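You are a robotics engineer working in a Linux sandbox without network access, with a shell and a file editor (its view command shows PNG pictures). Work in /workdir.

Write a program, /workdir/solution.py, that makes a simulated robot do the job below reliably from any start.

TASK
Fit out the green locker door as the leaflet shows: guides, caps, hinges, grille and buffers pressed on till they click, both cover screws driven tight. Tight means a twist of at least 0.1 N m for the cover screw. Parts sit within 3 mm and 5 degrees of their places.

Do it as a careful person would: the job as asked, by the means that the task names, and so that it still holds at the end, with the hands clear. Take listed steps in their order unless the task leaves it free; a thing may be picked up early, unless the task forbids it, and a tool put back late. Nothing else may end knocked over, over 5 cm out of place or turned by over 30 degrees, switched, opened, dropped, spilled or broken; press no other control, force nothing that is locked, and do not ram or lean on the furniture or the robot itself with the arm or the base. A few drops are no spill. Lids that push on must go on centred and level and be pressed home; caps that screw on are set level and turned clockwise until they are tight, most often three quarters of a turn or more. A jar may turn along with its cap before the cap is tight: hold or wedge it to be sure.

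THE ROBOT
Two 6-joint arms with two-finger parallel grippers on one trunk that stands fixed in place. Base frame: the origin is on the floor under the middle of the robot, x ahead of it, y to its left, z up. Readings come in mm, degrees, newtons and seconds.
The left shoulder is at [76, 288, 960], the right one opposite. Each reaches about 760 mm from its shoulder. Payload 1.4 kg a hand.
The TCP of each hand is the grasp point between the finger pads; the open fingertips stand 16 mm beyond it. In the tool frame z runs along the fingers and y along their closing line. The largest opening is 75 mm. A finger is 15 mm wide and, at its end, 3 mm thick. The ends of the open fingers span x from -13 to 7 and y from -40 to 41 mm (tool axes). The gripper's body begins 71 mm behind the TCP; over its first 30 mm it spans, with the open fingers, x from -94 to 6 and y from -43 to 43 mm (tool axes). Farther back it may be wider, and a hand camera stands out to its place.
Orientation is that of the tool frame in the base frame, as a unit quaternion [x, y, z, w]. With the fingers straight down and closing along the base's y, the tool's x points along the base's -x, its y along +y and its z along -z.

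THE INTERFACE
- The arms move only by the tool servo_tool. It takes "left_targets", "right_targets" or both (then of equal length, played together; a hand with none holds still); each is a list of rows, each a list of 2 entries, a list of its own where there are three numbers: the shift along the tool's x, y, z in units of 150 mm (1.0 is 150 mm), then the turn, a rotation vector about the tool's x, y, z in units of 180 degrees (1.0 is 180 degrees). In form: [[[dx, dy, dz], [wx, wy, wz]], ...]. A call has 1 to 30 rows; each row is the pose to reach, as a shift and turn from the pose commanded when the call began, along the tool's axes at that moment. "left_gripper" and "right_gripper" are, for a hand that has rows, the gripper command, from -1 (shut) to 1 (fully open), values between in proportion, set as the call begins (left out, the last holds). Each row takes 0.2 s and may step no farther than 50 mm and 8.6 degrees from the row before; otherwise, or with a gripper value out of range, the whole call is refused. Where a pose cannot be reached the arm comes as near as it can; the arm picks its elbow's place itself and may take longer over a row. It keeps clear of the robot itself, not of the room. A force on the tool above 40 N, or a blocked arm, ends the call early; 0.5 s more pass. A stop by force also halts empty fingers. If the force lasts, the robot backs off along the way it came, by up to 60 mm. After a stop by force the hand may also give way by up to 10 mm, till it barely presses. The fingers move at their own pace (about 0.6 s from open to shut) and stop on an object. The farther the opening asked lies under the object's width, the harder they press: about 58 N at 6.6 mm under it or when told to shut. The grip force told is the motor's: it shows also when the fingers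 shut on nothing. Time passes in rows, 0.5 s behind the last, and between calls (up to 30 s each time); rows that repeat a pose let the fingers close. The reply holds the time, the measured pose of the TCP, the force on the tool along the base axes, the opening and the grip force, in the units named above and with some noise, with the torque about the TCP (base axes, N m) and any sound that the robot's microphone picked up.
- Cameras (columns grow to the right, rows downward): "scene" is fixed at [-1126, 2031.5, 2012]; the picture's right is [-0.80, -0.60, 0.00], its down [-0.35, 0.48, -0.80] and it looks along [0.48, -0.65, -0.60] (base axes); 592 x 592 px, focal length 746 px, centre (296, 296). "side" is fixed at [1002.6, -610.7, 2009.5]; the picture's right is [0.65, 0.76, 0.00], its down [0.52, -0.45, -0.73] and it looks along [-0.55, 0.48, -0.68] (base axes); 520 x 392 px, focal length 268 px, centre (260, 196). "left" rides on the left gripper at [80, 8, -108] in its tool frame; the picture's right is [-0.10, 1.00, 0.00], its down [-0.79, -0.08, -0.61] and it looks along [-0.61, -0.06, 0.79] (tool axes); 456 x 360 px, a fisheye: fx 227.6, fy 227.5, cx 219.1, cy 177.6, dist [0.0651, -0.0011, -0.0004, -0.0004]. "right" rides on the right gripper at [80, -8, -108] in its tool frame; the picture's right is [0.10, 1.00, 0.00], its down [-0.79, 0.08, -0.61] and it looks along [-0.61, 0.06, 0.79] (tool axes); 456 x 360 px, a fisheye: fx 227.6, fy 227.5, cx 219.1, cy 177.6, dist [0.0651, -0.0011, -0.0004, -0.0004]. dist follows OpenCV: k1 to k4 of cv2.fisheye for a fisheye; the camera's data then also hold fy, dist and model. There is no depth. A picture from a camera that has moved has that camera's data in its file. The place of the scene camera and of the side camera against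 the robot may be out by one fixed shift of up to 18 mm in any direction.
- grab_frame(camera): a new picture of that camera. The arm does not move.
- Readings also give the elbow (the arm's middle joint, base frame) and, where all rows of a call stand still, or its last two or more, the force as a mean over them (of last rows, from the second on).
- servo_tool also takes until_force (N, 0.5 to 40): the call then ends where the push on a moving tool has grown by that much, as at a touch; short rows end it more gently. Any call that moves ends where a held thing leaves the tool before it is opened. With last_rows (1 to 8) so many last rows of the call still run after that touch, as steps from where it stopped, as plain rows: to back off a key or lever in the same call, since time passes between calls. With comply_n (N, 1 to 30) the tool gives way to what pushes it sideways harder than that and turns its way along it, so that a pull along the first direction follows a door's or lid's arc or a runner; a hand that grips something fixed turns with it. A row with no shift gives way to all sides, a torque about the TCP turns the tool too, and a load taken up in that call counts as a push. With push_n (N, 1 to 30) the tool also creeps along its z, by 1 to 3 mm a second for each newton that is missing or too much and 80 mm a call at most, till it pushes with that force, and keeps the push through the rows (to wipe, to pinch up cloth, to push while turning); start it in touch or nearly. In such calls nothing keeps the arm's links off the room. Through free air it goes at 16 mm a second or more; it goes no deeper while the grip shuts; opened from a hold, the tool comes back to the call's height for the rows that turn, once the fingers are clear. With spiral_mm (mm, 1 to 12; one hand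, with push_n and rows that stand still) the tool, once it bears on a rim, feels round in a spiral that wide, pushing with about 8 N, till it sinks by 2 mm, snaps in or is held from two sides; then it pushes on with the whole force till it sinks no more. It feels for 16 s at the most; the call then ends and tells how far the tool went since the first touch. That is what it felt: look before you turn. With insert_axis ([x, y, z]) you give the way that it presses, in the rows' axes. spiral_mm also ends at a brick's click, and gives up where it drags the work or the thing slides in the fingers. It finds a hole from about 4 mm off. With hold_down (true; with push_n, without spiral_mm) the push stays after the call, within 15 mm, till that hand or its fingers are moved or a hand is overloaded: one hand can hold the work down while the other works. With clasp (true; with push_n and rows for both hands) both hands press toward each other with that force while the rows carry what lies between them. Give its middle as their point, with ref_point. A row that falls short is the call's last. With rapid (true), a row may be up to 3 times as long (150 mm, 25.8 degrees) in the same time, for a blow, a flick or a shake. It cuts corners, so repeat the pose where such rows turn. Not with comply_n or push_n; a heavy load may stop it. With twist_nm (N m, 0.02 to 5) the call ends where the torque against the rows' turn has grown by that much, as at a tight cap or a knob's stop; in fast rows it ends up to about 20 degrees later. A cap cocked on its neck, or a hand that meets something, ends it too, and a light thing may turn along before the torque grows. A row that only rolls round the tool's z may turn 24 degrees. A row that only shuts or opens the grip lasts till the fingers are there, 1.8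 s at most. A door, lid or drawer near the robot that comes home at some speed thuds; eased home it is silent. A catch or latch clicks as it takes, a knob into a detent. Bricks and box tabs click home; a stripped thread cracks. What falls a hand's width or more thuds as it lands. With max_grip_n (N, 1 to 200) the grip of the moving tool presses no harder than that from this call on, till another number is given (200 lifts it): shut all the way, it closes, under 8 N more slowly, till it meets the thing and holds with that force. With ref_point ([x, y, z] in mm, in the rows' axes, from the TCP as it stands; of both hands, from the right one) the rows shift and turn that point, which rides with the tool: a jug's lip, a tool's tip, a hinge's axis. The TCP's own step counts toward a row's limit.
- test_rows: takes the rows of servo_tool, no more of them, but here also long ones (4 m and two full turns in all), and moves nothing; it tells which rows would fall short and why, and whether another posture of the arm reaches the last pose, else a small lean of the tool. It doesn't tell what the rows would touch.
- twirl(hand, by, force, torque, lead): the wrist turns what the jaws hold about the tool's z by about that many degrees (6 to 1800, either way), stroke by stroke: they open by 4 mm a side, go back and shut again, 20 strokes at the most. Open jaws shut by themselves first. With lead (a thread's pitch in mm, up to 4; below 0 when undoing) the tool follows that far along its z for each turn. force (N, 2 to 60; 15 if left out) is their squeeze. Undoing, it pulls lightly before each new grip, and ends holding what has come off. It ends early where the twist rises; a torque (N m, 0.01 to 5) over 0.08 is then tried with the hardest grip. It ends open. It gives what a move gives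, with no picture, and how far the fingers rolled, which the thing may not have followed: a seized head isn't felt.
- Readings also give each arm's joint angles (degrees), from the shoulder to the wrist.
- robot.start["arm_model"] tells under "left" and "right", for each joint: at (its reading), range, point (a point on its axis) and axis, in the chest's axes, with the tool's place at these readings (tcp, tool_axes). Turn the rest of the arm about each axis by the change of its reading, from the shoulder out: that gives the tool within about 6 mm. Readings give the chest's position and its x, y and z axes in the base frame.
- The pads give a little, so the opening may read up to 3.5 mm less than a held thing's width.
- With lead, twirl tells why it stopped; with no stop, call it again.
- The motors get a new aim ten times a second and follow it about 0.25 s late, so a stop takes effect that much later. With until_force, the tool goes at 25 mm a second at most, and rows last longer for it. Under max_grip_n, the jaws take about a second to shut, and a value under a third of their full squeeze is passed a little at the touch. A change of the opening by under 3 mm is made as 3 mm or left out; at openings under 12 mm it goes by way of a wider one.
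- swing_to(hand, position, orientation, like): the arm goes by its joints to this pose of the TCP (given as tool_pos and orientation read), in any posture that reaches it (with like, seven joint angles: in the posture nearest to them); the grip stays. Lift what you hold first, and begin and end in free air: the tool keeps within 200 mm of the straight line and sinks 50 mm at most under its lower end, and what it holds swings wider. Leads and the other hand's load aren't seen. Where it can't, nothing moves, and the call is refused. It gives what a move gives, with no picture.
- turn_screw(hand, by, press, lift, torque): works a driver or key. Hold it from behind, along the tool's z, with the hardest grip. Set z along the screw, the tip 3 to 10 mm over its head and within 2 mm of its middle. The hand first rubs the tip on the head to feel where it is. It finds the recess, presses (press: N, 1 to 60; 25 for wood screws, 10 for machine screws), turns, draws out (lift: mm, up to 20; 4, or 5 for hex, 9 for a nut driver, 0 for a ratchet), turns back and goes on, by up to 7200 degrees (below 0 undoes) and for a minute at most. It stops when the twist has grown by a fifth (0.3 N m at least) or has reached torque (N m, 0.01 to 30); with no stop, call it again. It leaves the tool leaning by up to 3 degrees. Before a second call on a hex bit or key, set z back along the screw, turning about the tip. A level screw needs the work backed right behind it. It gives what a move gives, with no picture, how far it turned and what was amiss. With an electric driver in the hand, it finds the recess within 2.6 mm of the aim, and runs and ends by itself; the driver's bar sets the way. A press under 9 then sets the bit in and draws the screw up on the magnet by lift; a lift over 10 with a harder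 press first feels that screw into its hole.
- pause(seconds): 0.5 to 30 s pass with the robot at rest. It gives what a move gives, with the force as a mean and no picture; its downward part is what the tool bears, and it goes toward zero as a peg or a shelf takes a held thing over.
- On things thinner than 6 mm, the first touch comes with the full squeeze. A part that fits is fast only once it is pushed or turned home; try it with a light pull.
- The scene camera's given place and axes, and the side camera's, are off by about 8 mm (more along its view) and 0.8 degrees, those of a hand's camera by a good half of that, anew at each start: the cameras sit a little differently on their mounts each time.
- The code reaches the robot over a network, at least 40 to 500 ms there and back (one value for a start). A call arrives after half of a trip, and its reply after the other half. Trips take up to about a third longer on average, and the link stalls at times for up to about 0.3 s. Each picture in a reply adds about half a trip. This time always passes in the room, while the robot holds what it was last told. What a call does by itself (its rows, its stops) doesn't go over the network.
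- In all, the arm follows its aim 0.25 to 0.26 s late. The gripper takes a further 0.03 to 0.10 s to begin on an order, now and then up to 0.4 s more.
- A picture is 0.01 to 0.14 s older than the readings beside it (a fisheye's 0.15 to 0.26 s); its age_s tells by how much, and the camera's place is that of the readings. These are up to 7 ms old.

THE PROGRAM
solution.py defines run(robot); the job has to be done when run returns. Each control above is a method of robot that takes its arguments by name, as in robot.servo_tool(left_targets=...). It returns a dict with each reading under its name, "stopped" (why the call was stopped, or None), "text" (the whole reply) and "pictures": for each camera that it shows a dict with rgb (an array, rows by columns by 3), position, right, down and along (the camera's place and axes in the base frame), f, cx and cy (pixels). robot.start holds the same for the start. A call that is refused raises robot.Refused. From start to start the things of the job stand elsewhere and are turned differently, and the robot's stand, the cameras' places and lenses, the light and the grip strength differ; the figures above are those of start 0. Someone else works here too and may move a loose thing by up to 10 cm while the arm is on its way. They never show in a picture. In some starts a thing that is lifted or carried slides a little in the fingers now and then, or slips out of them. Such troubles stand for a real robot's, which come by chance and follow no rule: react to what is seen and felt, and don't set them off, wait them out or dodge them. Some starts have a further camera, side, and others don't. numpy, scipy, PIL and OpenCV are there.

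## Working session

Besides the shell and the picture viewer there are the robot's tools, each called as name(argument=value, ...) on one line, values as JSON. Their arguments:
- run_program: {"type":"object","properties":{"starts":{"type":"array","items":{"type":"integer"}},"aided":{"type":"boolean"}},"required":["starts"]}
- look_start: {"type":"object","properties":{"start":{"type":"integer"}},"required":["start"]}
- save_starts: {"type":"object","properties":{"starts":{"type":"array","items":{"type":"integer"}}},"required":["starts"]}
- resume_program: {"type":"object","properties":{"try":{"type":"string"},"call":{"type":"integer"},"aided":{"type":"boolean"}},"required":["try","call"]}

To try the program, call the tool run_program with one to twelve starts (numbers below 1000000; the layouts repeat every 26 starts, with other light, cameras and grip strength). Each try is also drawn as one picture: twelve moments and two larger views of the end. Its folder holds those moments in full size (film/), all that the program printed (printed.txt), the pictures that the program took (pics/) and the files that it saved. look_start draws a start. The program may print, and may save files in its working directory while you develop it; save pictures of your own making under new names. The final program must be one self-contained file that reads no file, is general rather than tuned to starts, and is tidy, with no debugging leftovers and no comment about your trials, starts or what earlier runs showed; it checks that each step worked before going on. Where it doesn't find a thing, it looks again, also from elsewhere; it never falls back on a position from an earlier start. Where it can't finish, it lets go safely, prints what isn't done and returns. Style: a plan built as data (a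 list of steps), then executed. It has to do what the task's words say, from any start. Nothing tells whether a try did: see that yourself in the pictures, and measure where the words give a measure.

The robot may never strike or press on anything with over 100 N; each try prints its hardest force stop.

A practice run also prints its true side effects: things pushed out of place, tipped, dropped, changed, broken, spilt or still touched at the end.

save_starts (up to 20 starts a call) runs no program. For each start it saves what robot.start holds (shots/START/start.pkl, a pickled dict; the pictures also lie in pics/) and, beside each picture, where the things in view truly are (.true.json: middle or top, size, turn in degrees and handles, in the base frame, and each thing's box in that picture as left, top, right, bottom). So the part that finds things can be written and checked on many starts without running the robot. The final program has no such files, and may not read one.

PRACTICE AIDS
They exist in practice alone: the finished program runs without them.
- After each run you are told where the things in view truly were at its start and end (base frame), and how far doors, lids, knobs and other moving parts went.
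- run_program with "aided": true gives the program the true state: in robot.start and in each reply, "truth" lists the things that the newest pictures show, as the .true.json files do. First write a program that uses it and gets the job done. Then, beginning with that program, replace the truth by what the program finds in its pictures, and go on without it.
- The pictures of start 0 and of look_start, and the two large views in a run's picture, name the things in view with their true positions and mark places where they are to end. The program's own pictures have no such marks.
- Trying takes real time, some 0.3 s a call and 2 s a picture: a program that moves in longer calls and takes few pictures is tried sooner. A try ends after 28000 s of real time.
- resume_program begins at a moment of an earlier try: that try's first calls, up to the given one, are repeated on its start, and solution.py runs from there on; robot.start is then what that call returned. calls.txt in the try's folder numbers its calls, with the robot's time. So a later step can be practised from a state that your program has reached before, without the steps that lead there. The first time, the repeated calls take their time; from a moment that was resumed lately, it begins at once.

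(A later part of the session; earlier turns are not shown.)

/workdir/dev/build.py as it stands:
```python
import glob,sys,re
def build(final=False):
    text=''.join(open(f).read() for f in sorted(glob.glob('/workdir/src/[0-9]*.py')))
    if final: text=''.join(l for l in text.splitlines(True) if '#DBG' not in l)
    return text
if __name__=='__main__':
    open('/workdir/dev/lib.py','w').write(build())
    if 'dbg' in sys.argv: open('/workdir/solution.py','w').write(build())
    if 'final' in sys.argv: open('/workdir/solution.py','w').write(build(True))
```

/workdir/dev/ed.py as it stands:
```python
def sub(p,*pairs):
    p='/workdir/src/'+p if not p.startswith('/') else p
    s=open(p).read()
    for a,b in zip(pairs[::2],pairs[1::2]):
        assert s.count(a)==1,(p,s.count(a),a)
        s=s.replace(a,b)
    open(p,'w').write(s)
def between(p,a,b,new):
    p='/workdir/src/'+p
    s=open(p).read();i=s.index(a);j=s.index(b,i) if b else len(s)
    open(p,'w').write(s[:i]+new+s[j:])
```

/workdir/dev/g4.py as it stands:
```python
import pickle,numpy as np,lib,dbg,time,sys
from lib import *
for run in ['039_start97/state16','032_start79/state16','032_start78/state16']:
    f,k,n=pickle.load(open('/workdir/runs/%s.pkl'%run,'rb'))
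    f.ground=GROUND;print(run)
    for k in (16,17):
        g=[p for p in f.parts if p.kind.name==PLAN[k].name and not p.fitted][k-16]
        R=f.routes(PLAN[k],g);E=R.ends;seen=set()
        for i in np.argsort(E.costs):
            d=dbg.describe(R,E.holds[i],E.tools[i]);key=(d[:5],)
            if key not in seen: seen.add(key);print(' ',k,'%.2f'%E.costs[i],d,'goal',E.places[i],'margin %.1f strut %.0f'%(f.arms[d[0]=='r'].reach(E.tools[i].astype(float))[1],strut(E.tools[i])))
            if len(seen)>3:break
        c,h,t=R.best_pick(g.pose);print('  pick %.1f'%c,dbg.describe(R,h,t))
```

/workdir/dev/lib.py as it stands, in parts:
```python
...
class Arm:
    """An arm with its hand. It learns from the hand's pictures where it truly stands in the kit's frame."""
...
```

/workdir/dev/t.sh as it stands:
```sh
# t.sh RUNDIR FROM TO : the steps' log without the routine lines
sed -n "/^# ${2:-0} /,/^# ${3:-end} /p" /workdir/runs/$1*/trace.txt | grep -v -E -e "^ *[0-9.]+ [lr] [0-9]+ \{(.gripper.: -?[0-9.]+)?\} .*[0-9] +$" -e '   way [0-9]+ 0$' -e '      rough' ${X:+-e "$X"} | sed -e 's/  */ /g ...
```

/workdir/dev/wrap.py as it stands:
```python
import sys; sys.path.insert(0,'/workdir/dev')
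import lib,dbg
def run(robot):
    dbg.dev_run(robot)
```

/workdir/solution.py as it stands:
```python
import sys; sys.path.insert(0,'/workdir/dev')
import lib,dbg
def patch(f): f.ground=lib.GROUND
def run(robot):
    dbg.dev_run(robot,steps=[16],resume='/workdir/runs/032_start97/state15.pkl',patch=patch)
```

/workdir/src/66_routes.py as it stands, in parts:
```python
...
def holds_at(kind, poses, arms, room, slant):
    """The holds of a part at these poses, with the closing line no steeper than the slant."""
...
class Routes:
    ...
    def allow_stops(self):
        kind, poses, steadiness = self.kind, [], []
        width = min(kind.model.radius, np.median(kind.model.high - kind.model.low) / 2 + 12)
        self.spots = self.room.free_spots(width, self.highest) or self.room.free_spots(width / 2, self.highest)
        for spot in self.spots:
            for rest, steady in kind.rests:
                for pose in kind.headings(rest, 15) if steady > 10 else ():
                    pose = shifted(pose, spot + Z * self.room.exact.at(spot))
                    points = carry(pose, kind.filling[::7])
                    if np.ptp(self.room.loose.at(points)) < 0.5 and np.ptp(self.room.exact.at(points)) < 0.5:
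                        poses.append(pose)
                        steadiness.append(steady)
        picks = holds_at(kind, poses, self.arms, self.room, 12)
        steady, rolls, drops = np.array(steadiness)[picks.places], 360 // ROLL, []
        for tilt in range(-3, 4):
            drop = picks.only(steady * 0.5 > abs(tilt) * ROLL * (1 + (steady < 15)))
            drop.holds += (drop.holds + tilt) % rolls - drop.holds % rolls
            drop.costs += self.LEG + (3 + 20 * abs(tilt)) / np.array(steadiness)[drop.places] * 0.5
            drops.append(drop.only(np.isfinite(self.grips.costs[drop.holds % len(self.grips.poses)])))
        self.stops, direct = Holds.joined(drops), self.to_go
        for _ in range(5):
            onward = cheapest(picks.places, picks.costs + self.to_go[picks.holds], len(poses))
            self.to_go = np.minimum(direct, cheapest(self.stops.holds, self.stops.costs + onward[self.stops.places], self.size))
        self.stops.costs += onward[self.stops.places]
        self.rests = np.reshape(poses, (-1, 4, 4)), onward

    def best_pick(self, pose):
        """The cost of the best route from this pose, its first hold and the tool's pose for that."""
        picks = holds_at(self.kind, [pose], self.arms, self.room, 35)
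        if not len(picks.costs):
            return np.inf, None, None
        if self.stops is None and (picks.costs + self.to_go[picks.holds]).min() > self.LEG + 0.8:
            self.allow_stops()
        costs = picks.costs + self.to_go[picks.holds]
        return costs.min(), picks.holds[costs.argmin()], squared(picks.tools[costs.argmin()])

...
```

```bash
cd /workdir; X='look|^    [a-z ]* \[|fingertips' W=130 sh dev/t.sh 040_start97 16 end; cp dev/wrap.py solution.py
```

```text
# 16 fit hinge call 1184 real 0 cpu 1
 fetch inf [-193.8 -226.4 11.5] l p0 pad1 pitch55 sl0
 rough [(0.4), (0.5), (0.5)]
 recheck False 64/0.82/0.65 [1.2 -3. 0.1 -0. 0. -1.6] 44/0.93/0.13 108/1.08/1.18 43/0.83/0.08 p1
 MISHAP the hinge does not lie as it did
found hinge [-192. -234. 12.] 598/1.42/1.50 True
 fetch inf [-192.3 -233.7 12. ] l p0 pad1 pitch55 sl0
 rough [(0.6), (0.6), (0.7)]
 recheck True 103/0.83/1.65 [0.1 -0.3 0. -0. 0. -0.1] p2
 eased [0.3 -0.3 0.4 0.3 0.1 0. ] 
 deliver None None
 any place 4.3
 inhand False 69/0.26/1.44 [0.5 -1. -0.1 -0.7 1.6 -0.4] 13/-0.41/0.98 [4.1 7.7 -4. 18.2 -6.5 -0.2] p3
 eased [-0.2 0.4 1. 0.2 -0.3 0.1] 
 fetch 3.9 [-143.8 -344.1 12. ] r p3 pad3 pitch-6 sl29
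 recheck True 165/1.35/1.59 [1.1 0.6 0.1 0. 0. 0.9] p4
 eased [0.1 -0.1 0.8 0.1 -0. -0.1] 
 deliver 0 [75.7 108. 2.8]
 inhand False 137/1.12/1.35 [-0. 0.5 -0.1 0.4 -0.6 -0.4] 134/1.14/1.32 [-0.4 -0.1 -0.1 -0.4 1.9 -1.3] p5
 eased [-0.6 -0.4 -3.9 0.3 -0.9 -0.1] 
2739.9 r 10 {5.0} [84. 106.7 31.8] F [-12.6 -6.1 8.6] g10.9 
 height [2.2 0.9 -1.8 0.5 -1.2 -0.1]
2744.2 r 17 {} [83.6 105.8 29.6] F [4.6 3. 5.3] g11.1 heard: snap
2745.9 r 4 {1.0} [83.8 105.9 29.9] F [-4.8 -2.4 5.7] g11.1 
 height [2.1 0.1 -3.7 0.5 -1.4 -0.3]
 inspect True True 148/1.24/1.64 [-0.9 -0.5 -0.2 -0.2 0.9 -0. ] 144/1.21/1.55 [-0.2 0.1 1.1 -1. 2.4 -1.6] p6
# end real 124 cpu 28
```

```bash
cd /workdir/dev; cat > e5.py <<'E'
from ed import sub
sub('66_routes.py','holds_at(kind, poses, self.arms, self.room, 12)','holds_at(kind, poses, self.arms, self.room, 37 if kind.name == "hinge" else 12)','holds_at(self.kind, [pose], self.arms, self.room, 35)','holds_at(self.kind, [pose], self.arms, self.room, 37)')
E
python e5.py; python build.py; time python g4.py | grep -E "state|pick"; cp wrap.py ../solution.py
```

```text
039_start97/state16
  pick 3.9 r p3 pad3 pitch-15 sl35
  pick 1.6 r p0 pad0 pitch0 sl0
032_start79/state16
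  pick 1.6 r p0 pad0 pitch34 sl0
  pick 1.3 r p0 pad2 pitch34 sl0
032_start78/state16
  pick 2.1 r p0 pad0 pitch0 sl0
  pick 0.2 r p0 pad0 pitch30 sl0
real	0m18.411s
user	0m19.014s
sys	0m1.642s
```

run_program(starts=[81,101,123,125])

```text
start 81: the program ran to its end; ended at 2459 s after 1407 calls; force stops 0; side effects: none; picture: runs/041_start81/film.png
truly, at the start (base frame, mm): lock case middle [353.0, 212.0, 757.0], turned -96.0 degrees; latch follower middle [444.0, 250.0, 766.0], turned -145.0 degrees; profile barrel middle [387.0, 304.0, 765.0], turned -77.0 degrees; dead bolt middle [575.0, 212.0, 764.0], turned 146.0 degrees; flat latch rod middle [540.0, 325.0, 766.0], turned 0.0 degrees; flat latch rod middle [540.0, 375.0, 766.0], turned 0.0 degrees; green lock cover middle [351.0, -385.0, 762.0], turned 89.0 degrees; door stiffener middle [373.0, -20.0, 760.0], turned -90.0 degrees; rod guide middle [522.0, 419.0, 754.0], turned 121.0 degrees; push cap middle [673.0, -122.0, 761.0], turned 91.0 degrees; door buffer middle [656.0, -243.0, 759.0], turned 110.0 degrees; clip-on hinge middle [628.0, -350.0, 765.0], turned 108.0 degrees; cover screw middle [433.0, -214.0, 756.0], turned -90.0 degrees; rod guide middle [394.0, 364.0, 760.0], turned -147.0 degrees; push cap middle [730.0, -307.0, 748.0], turned -91.0 degrees; clip-on hinge middle [335.0, -225.0, 765.0], turned -44.0 degrees
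truly, at the end (base frame, mm): lock case middle [481.0, -20.0, 760.0], turned -91.0 degrees; flat latch rod middle [496.0, -105.0, 771.0], turned -90.0 degrees; flat latch rod middle [466.0, 66.0, 771.0], turned 90.0 degrees; green lock cover middle [481.0, -20.0, 772.0], turned -91.0 degrees; door stiffener middle [558.0, -20.0, 763.0], turned -90.0 degrees; rod guide middle [496.0, -155.0, 768.0], turned 90.0 degrees; push cap middle [558.0, 122.0, 767.0], turned -132.0 degrees; door buffer middle [444.0, 83.0, 766.0], turned 169.0 degrees; clip-on hinge middle [615.0, -128.0, 768.0], turned -89.0 degrees; cover screw middle [481.0, -88.0, 783.0], turned -130.0 degrees; rod guide middle [466.0, 115.0, 768.0], turned 91.0 degrees; push cap middle [558.0, -162.0, 767.0], turned -61.0 degrees; door buffer middle [444.0, -123.0, 766.0], turned -152.0 degrees; clip-on hinge middle [615.0, 88.0, 768.0], turned -89.0 degrees; vent grille middle [612.0, -20.0, 763.0], turned 90.0 degrees; amber screwdriver middle [518.0, -422.0, 772.0], turned 0.0 degrees
failed: []

start 101: the program ran to its end; ended at 3054 s after 1692 calls; force stops 0; side effects: none; picture: runs/041_start101/film.png
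truly, at the start (base frame, mm): lock case middle [410.0, 195.0, 757.0], turned -40.0 degrees; latch follower middle [525.0, 208.0, 766.0], turned -10.0 degrees; profile barrel middle [568.0, 202.0, 765.0], turned -22.0 degrees; dead bolt middle [606.0, 143.0, 764.0], turned 51.0 degrees; flat latch rod middle [590.0, 275.0, 766.0], turned 0.0 degrees; flat latch rod middle [590.0, 325.0, 766.0], turned 0.0 degrees; green lock cover middle [490.0, -405.0, 768.0], turned 0.0 degrees; door stiffener middle [423.0, -70.0, 760.0], turned -90.0 degrees; rod guide middle [462.0, 292.0, 760.0], turned -54.0 degrees; door buffer middle [751.0, -377.0, 747.0], turned 49.0 degrees; clip-on hinge middle [503.0, -315.0, 765.0], turned -90.0 degrees; rod guide middle [547.0, 128.0, 760.0], turned -156.0 degrees; door buffer middle [621.0, -313.0, 759.0], turned 99.0 degrees; clip-on hinge middle [567.0, -346.0, 765.0], turned 0.0 degrees; cover screw middle [358.0, -366.0, 744.0], turned 111.0 degrees; vent grille middle [650.0, -405.0, 760.0], turned 0.0 degrees
truly, at the end (base frame, mm): lock case middle [530.0, -70.0, 760.0], turned -90.0 degrees; flat latch rod middle [516.0, 9.0, 776.0], turned -89.0 degrees; flat latch rod middle [546.0, -156.0, 771.0], turned -90.0 degrees; green lock cover middle [530.0, -70.0, 772.0], turned 90.0 degrees; door stiffener middle [607.0, -70.0, 763.0], turned 90.0 degrees; rod guide middle [516.0, 65.0, 768.0], turned 90.0 degrees; push cap middle [608.0, 72.0, 767.0], turned 74.0 degrees; door buffer middle [494.0, 33.0, 766.0], turned -103.0 degrees; clip-on hinge middle [665.0, 38.0, 768.0], turned -90.0 degrees; cover screw middle [531.0, -138.0, 783.0], turned 105.0 degrees; rod guide middle [546.0, -205.0, 768.0], turned 89.0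 degrees; push cap middle [608.0, -212.0, 767.0], turned -54.0 degrees; door buffer middle [494.0, -173.0, 766.0], turned 136.0 degrees; clip-on hinge middle [665.0, -178.0, 768.0], turned -89.0 degrees; vent grille middle [662.0, -70.0, 763.0], turned 90.0 degrees; amber screwdriver middle [568.0, -472.0, 772.0], turned 0.0 degrees
failed: []

start 123: the program ran to its end; ended at 3435 s after 1647 calls; force stops 0; side effects: none; picture: runs/041_start123/film.png
truly, at the start (base frame, mm): lock case middle [450.0, 149.0, 757.0], turned 177.0 degrees; latch follower middle [369.0, 230.0, 754.0], turned 154.0 degrees; profile barrel middle [597.0, 184.0, 765.0], turned -74.0 degrees; dead bolt middle [652.0, 215.0, 764.0], turned 102.0 degrees; flat latch rod middle [590.0, 275.0, 766.0], turned 0.0 degrees; flat latch rod middle [590.0, 325.0, 766.0], turned 0.0 degrees; green lock cover middle [439.0, -473.0, 768.0], turned 94.0 degrees; door stiffener middle [423.0, -70.0, 760.0], turned -90.0 degrees; rod guide middle [367.0, 78.0, 748.0], turned 136.0 degrees; push cap middle [605.0, -281.0, 761.0], turned 80.0 degrees; clip-on hinge middle [392.0, -303.0, 765.0], turned 7.0 degrees; cover screw middle [445.0, -258.0, 756.0], turned 58.0 degrees; rod guide middle [442.0, 301.0, 760.0], turned 130.0 degrees; push cap middle [643.0, -308.0, 761.0], turned -146.0 degrees; clip-on hinge middle [532.0, -386.0, 765.0], turned 33.0 degrees; cover screw middle [379.0, -273.0, 744.0], turned -177.0 degrees
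truly, at the end (base frame, mm): lock case middle [530.0, -70.0, 760.0], turned -90.0 degrees; flat latch rod middle [545.0, -156.0, 771.0], turned -90.0 degrees; flat latch rod middle [515.0, 15.0, 771.0], turned 90.0 degrees; green lock cover middle [529.0, -71.0, 772.0], turned -89.0 degrees; door stiffener middle [423.0, -70.0, 760.0], turned -90.0 degrees; rod guide middle [545.0, -205.0, 768.0], turned 90.0 degrees; push cap middle [605.0, -281.0, 761.0], turned 80.0 degrees; clip-on hinge middle [665.0, 38.0, 768.0], turned -90.0 degrees; rod guide middle [515.0, 65.0, 768.0], turned 90.0 degrees; push cap middle [643.0, -308.0, 761.0], turned -146.0 degrees; clip-on hinge middle [532.0, -386.0, 765.0], turned 33.0 degrees; cover screw middle [379.0, -274.0, 744.0], turned -177.0 degrees; vent grille middle [661.0, -70.0, 763.0], turned 90.0 degrees; amber screwdriver middle [568.0, -472.0, 772.0], turned 0.0 degrees
failed: ['12 the cover screw does not go home', '14 a cover screw is nowhere to be seen', '16 ']

start 125: the program ran to its end; ended at 3191 s after 1713 calls; force stops 0; side effects: none; picture: runs/041_start125/film.png
truly, at the start (base frame, mm): lock case middle [375.0, 41.0, 757.0], turned -91.0 degrees; latch follower middle [534.0, 120.0, 766.0], turned -76.0 degrees; profile barrel middle [533.0, 276.0, 753.0], turned -125.0 degrees; dead bolt middle [683.0, 77.0, 761.0], turned 111.0 degrees; flat latch rod middle [540.0, 175.0, 766.0], turned 0.0 degrees; flat latch rod middle [540.0, 225.0, 766.0], turned 0.0 degrees; green lock cover middle [440.0, -505.0, 768.0], turned 0.0 degrees; door stiffener middle [384.0, -198.0, 760.0], turned -92.0 degrees; rod guide middle [437.0, 53.0, 760.0], turned -89.0 degrees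; push cap middle [580.0, -392.0, 761.0], turned -90.0 degrees; door buffer middle [598.0, -486.0, 759.0], turned 57.0 degrees; clip-on hinge middle [461.0, -420.0, 765.0], turned 73.0 degrees; cover screw middle [323.0, -371.0, 749.0], turned -55.0 degrees; rod guide middle [406.0, 153.0, 760.0], turned 69.0 degrees; push cap middle [635.0, -474.0, 761.0], turned 3.0 degrees; door buffer middle [668.0, -369.0, 759.0], turned -26.0 degrees
truly, at the end (base frame, mm): lock case middle [481.0, -170.0, 760.0], turned -90.0 degrees; flat latch rod middle [496.0, -254.0, 771.0], turned -90.0 degrees; flat latch rod middle [467.0, -85.0, 771.0], turned 90.0 degrees; green lock cover middle [481.0, -170.0, 772.0], turned -90.0 degrees; door stiffener middle [558.0, -169.0, 763.0], turned -90.0 degrees; rod guide middle [496.0, -305.0, 768.0], turned 90.0 degrees; push cap middle [558.0, -28.0, 767.0], turned 32.0 degrees; door buffer middle [444.0, -67.0, 766.0], turned -1.0 degrees; clip-on hinge middle [615.0, -278.0, 768.0], turned -91.0 degrees; cover screw middle [408.0, 133.0, 761.0], turned 41.0 degrees; rod guide middle [466.0, -35.0, 768.0], turned -90.0 degrees; push cap middle [558.0, -312.0, 767.0], turned 62.0 degrees; clip-on hinge middle [615.0, -62.0, 768.0], turned -90.0 degrees; vent grille middle [612.0, -170.0, 763.0], turned -90.0 degrees; amber screwdriver middle [518.0, -572.0, 772.0], turned 0.0 degrees
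failed: ['12 the cover screw does not go home', '14 a cover screw is nowhere to be seen']
```

```bash
cd /workdir; for s in 81 101 123 125; do echo == $s; grep -E "^# [0-9es]" runs/041_start$s/trace.txt | awk '{for(i=1;i<=NF;i++) if($i=="real") r=$(i+1); if(NR>1) printf "%s:%d ", k, r-p; p=r; k=$2}'; echo; grep -E "MISHAP|FAILED" runs/041_start$s/trace.txt | cut -c1-70 | sort | uniq -c; done;  X='look|^    [a-z ]* \[|fingertips' W=150 sh dev/t.sh 041_start101 7 11
```

```text
== 81
surveyed:0 0:52 1:32 2:33 3:34 4:66 5:71 6:118 7:33 8:96 9:7 10:42 11:113 12:238 13:311 14:320 15:64 16:62 17:66 18:31 19:63 20:48 21:61 22:56 
      2   MISHAP the cover screw sits badly in the fingers
      1   MISHAP the latch rod does not lie as it did
      1   MISHAP the push cap does not lie as it did
== 101
surveyed:0 0:217 1:97 2:34 3:68 4:86 5:120 6:177 7:92 8:128 9:8 10:40 11:79 12:75 13:435 14:264 15:42 16:53 17:46 18:28 19:25 20:77 21:75 22:63 
      1   MISHAP stopped in row 6 (left hand): the held thing left the tool; t
      2   MISHAP stopped in row 6 (right hand): the held thing left the tool; 
      2   MISHAP stopped in row 7 (left hand): the held thing left the tool; t
      1   MISHAP stopped in row 9 (left hand): the held thing left the tool; t
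      1   MISHAP the barrel does not lie as it did
      1   MISHAP the hinge sits badly in the fingers
      1   MISHAP the latch rod sits badly in the fingers
== 123
surveyed:0 0:0 1:30 2:37 3:43 4:47 5:65 6:111 7:65 8:118 9:24 10:36 11:697 12:556 13:279 14:145 15:53 16:101 
      4   MISHAP the cover screw does not lie as it did
      5   MISHAP the cover screw sits badly in the fingers
      1   MISHAP the fingers did not meet what they were shut on
      1   MISHAP the fingers missed the cover screw
      1 # FAILED Traceback (most recent call last):
      1 # FAILED a cover screw is nowhere to be seen
      1 # FAILED the cover screw does not go home
== 125
surveyed:0 0:1 1:29 2:83 3:99 4:81 5:93 6:120 7:58 8:128 9:36 10:32 11:172 12:528 13:319 14:163 15:70 16:48 17:41 18:37 19:31 20:25 21:84 22:72 
      1   MISHAP the fingers did not meet what they were shut on
      1   MISHAP the stiffener does not lie as it did
      1 # FAILED a cover screw is nowhere to be seen
      1 # FAILED the cover screw does not go home

# 7 fit latch rod call 665 real 1135 cpu 270
 fetch 4.5 [2.9 344.4 13.9] l p1 pad3 pitch9 sl0
 recheck True 169/1.65/2.11 [-0.2 0.2 -0. -0. 0. 0. ] 138/1.52/1.79 p43
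 eased [-0.3 0.2 -0.5 0. -0.3 0. ] 
 deliver None [-127.7 221.2 8.7]
 inhand False 102/1.62/1.16 [-0.2 0.3 -0.5 0.6 -0.3 -0.3] 96/1.65/0.98 [-0.2 1.3 -1.6 1.4 0.1 -0.3] p44
 eased [0.1 -0.1 0.7 0.1 0.2 0.2] 
 fetch 1.7 [-127.7 302.5 2. ] l p2 pad3 pitch0 sl0
 recheck True 203/1.61/1.88 [0.1 -1.5 0. -0. -0. -0.1] 186/1.56/1.71 p45
 eased [0.8 0. 0.3 -0. -0.2 -0. ] 
1309.2 l 4 {1.5} [-127. 303.8 17.1] F [-5.6 1.3 4.4] g25.9 
 deliver 0 [-70. 0. 16.8]
1315.0 l 12 {} [-53.8 164.3 98.1] F [-11.1 3.5 -0.5] g0.0 the held thing left the tool; the commanded pose is now the measured one 
 MISHAP the held thing left the tool; the commanded pose is now the measured one
found latch rod [-63. 218. 17.] 561/1.23/1.14 True
 fetch 0.9 [-62.9 218.1 16.8] l p2 pad1 pitch9 sl0
 recheck True 192/1.46/1.60 [0.3 3.2 -0.2 0. -0. 0.1] p46
 eased [-0.5 0.2 -0. 0.2 0.3 -0. ] 
 deliver 0 [-70. 0. 16.8]
 inhand False 77/0.74/0.58 [-0.2 -1.2 2.5 -1.8 -0.1 -0.5] 76/0.72/0.54 [-0.4 -1.2 4.2 -2.2 -0.2 -0.5] p47
 host [0.6 -0.8 0. 0. -0. -0.2] p48
 eased [-0.2 0.1 0.8 -1.3 -0.1 -0.1] 
1380.6 l 10 {5.0} [-68.4 83.5 31.6] F [-11.1 6. 5.5] g9.6 
 height [2. -1.3 6.7 -1.8 -0.5 0.3]
1382.8 l 8 {9.0} [-69. 83.6 30.8] F [-3.9 1.3 10.8] g9.6 
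 height [1.4 -1.2 5.8 -1.7 -0.4 0.3]
1384.2 l 4 {1.0} [-68.6 83.4 31.4] F [-2.3 1.2 4.9] g9.6 
 height [1.8 -1.3 6.5 -1.8 -0.4 0.3]
 host [0.2 -0.9 -0. 0. -0. -0.2] p49
 inspect True False 73/0.81/0.53 [0.3 0.2 0.1 -0.1 -0. 0.4] 82/0.80/0.62 [0.2 -0.4 4.9 -3.6 -0.7 0.7] p50
# 8 fit latch rod call 738 real 1227 cpu 283
 fetch 6.0 [3.3 394. 14.2] l p1 pad3 pitch9 sl0
 recheck True 163/1.60/2.01 [-1.1 0.3 -0.1 -0. 0. 0.1] 134/1.47/1.77 p51
 eased [-0. 0.2 0.2 -0.4 0.2 -0.1] 
 deliver None [-106.4 383. 8.7]
 inhand False 113/1.61/1.43 [-0.2 -1. 0.3 0.2 -0.1 -0.2] 115/1.58/1.49 [0.2 -0.3 1.9 0.5 -0.8 -0.4] p52
 eased [0.2 0.5 0.4 0.1 -0. 0.3] 
 fetch 5.9 [-127.1 304.9 2. ] l p2 pad3 pitch0 sl-2
 recheck True 205/1.66/1.93 [0.4 1.1 0. 0. -0. 0.5] 182/1.57/1.73 p53
 eased [-0.1 -0. 0.5 0.1 -0.1 0.1] 
1431.0 l 4 {1.5} [-126.9 303.1 17.2] F [-1.4 -0.2 6.4] g25.9 
 deliver None [-86.5 374.8 -0. ]
 inhand False 196/1.65/1.78 [0.5 0.4 1. 0.7 -0.2 -0.2] 211/1.65/2.03 [0.8 0.9 1.7 0.5 -0.4 -0.2] p54
 eased [0.3 0.2 1.2 0.2 -0. 0.5] 
 fetch 3.5 [-127.4 303.7 2. ] r p3 pad4 pitch49 sl1
 recheck True 123/1.71/1.79 [0.1 0.4 0.1 -0. 0. 0.1] 120/1.72/1.81 p55
 eased [-0.4 -0.4 0.3 -0. -0.1 -0. ] 
1468.2 r 4 {1.5} [-135.3 287.3 14.1] F [-6. -8.1 4. ] g26.2 
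 deliver 0 [-40. -0. 16.8]
 inhand False 22/0.44/0.69 [-0.4 -0.5 -1.2 -0.1 -0.2 0.3] 4/0.12/0.11 [-0.8 1.7 2.4 2. 0.6 0.5] p56
 MISHAP the latch rod sits badly in the fingers
 deliver None None
 any place 2.8
 inhand False 32/0.68/0.78 [0.1 0.2 -0.2 -0.2 -0. 0. ] 32/0.74/0.79 [0.8 0.5 -0.4 0.1 0.1 0.1] p57
 eased [1.2 0.2 0.3 0.3 -0.2 -0.3] 
 fetch 3.1 [17.5 -84.3 5. ] r p3 pad4 pitch15 sl3
 recheck True 179/1.63/1.72 [2.5 -0.8 0.1 -0. 0. -0.3] 150/1.45/1.26 p58
 eased [0.4 0.2 0.9 0. -0.2 -0.3] 
1513.1 r 4 {1.5} [3.6 -90.7 20.9] F [11.6 2.3 5.1] g25.9 
 deliver 0 [-40. -0. 16.8]
 inhand False 120/1.43/1.36 [-0.6 -0. -1.6 -1. -0.2 0.3] 124/1.42/1.40 [-0.6 -0.8 -1. -1.1 0.1 0.3] p59
 host [0.2 -0.9 -0. 0. -0. 1.6] p60
 eased [-0.6 -0.2 0.3 -1.1 -0.2 -0.3] 
1534.6 r 10 {5.0} [-39.6 -100.1 34.6] F [-5.3 -1.7 8.6] g8.9 
 height [0.6 0.4 -1.2 -0.9 -0.1 -0.3]
1536.0 r 4 {1.0} [-39.7 -100.1 34.6] F [5.8 0.2 5.1] g8.9 
 height [0.6 0.4 -1.1 -0.9 -0.1 -0.3]
 host [0.4 -0.5 0. -0. -0. 1.1] p61
 inspect True False 143/1.40/1.45 [0. 0.4 0.2 -0.5 0. -0.4] 154/1.37/1.65 [0.2 -2.2 2.9 -1.1 0.4 -0.3] p62
# 9 square follower call 839 real 1355 cpu 290
 host [0.6 -0.6 0. -0. -0. -0.6] p63 p64
# 10 fit lock cover call 845 real 1363 cpu 291
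 fetch 0.0 [-95.1 -334.5 25.2] r p0 pad0 pitch19 sl0
 recheck True 609/1.64/1.33 [0.4 0.2 0.1 -0. 0. 0. ] 506/1.39/0.67 p65
 eased [0.1 0.5 -0.1 0.2 0.1 0.2] 
 deliver 0 [-55. 0. 3.4]
 inhand False 176/0.19/0.95 [-0.1 0.1 0.1 0.1 -0.2 -0.1] 197/0.19/1.09 [-0. -0.3 0.4 0.1 -0.3 -0.2] p66
 eased [-0.5 0.1 -0.9 0.5 -0.2 0. ] 
1588.4 r 10 {5.0} [-55.8 -0.7 28.3] F [-7.5 -1.6 5.6] g55.7 
 height [-0.9 0.2 -1.5 0.5 -0.3 0. ]
1589.8 r 4 {1.0} [-55.8 -0.7 28. ] F [3.1 2.3 3.8] g55.7 
 height [-0.8 0.2 -1.8 0.5 -0.3 0. ]
 inspect True False 194/0.24/1.14 [-0.8 -0.9 -0.4 -0. -0.1 0.2] 187/0.25/1.05 [-0.8 -0.6 -0.7 -0. -0.2 0.2] p67
# 11 fit cover screw call 874 real 1403 cpu 293
```

```bash
cd /workdir; wc -l src/*.py; ls runs | tail -8
```

```text
   261 src/10_geometry.py
   116 src/20_models.py
    94 src/25_kinds.py
   229 src/30_vision.py
    76 src/40_kinematics.py
   257 src/50_arm.py
   161 src/60_bench.py
   373 src/64_finding.py
   331 src/66_routes.py
   224 src/70_survey.py
   182 src/74_handling.py
   338 src/76_fitting.py
    73 src/80_plan.py
     2 src/99_debug.py
  2717 total
037_start97
038_start97
039_start97
040_start97
041_start101
041_start123
041_start125
041_start81
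```

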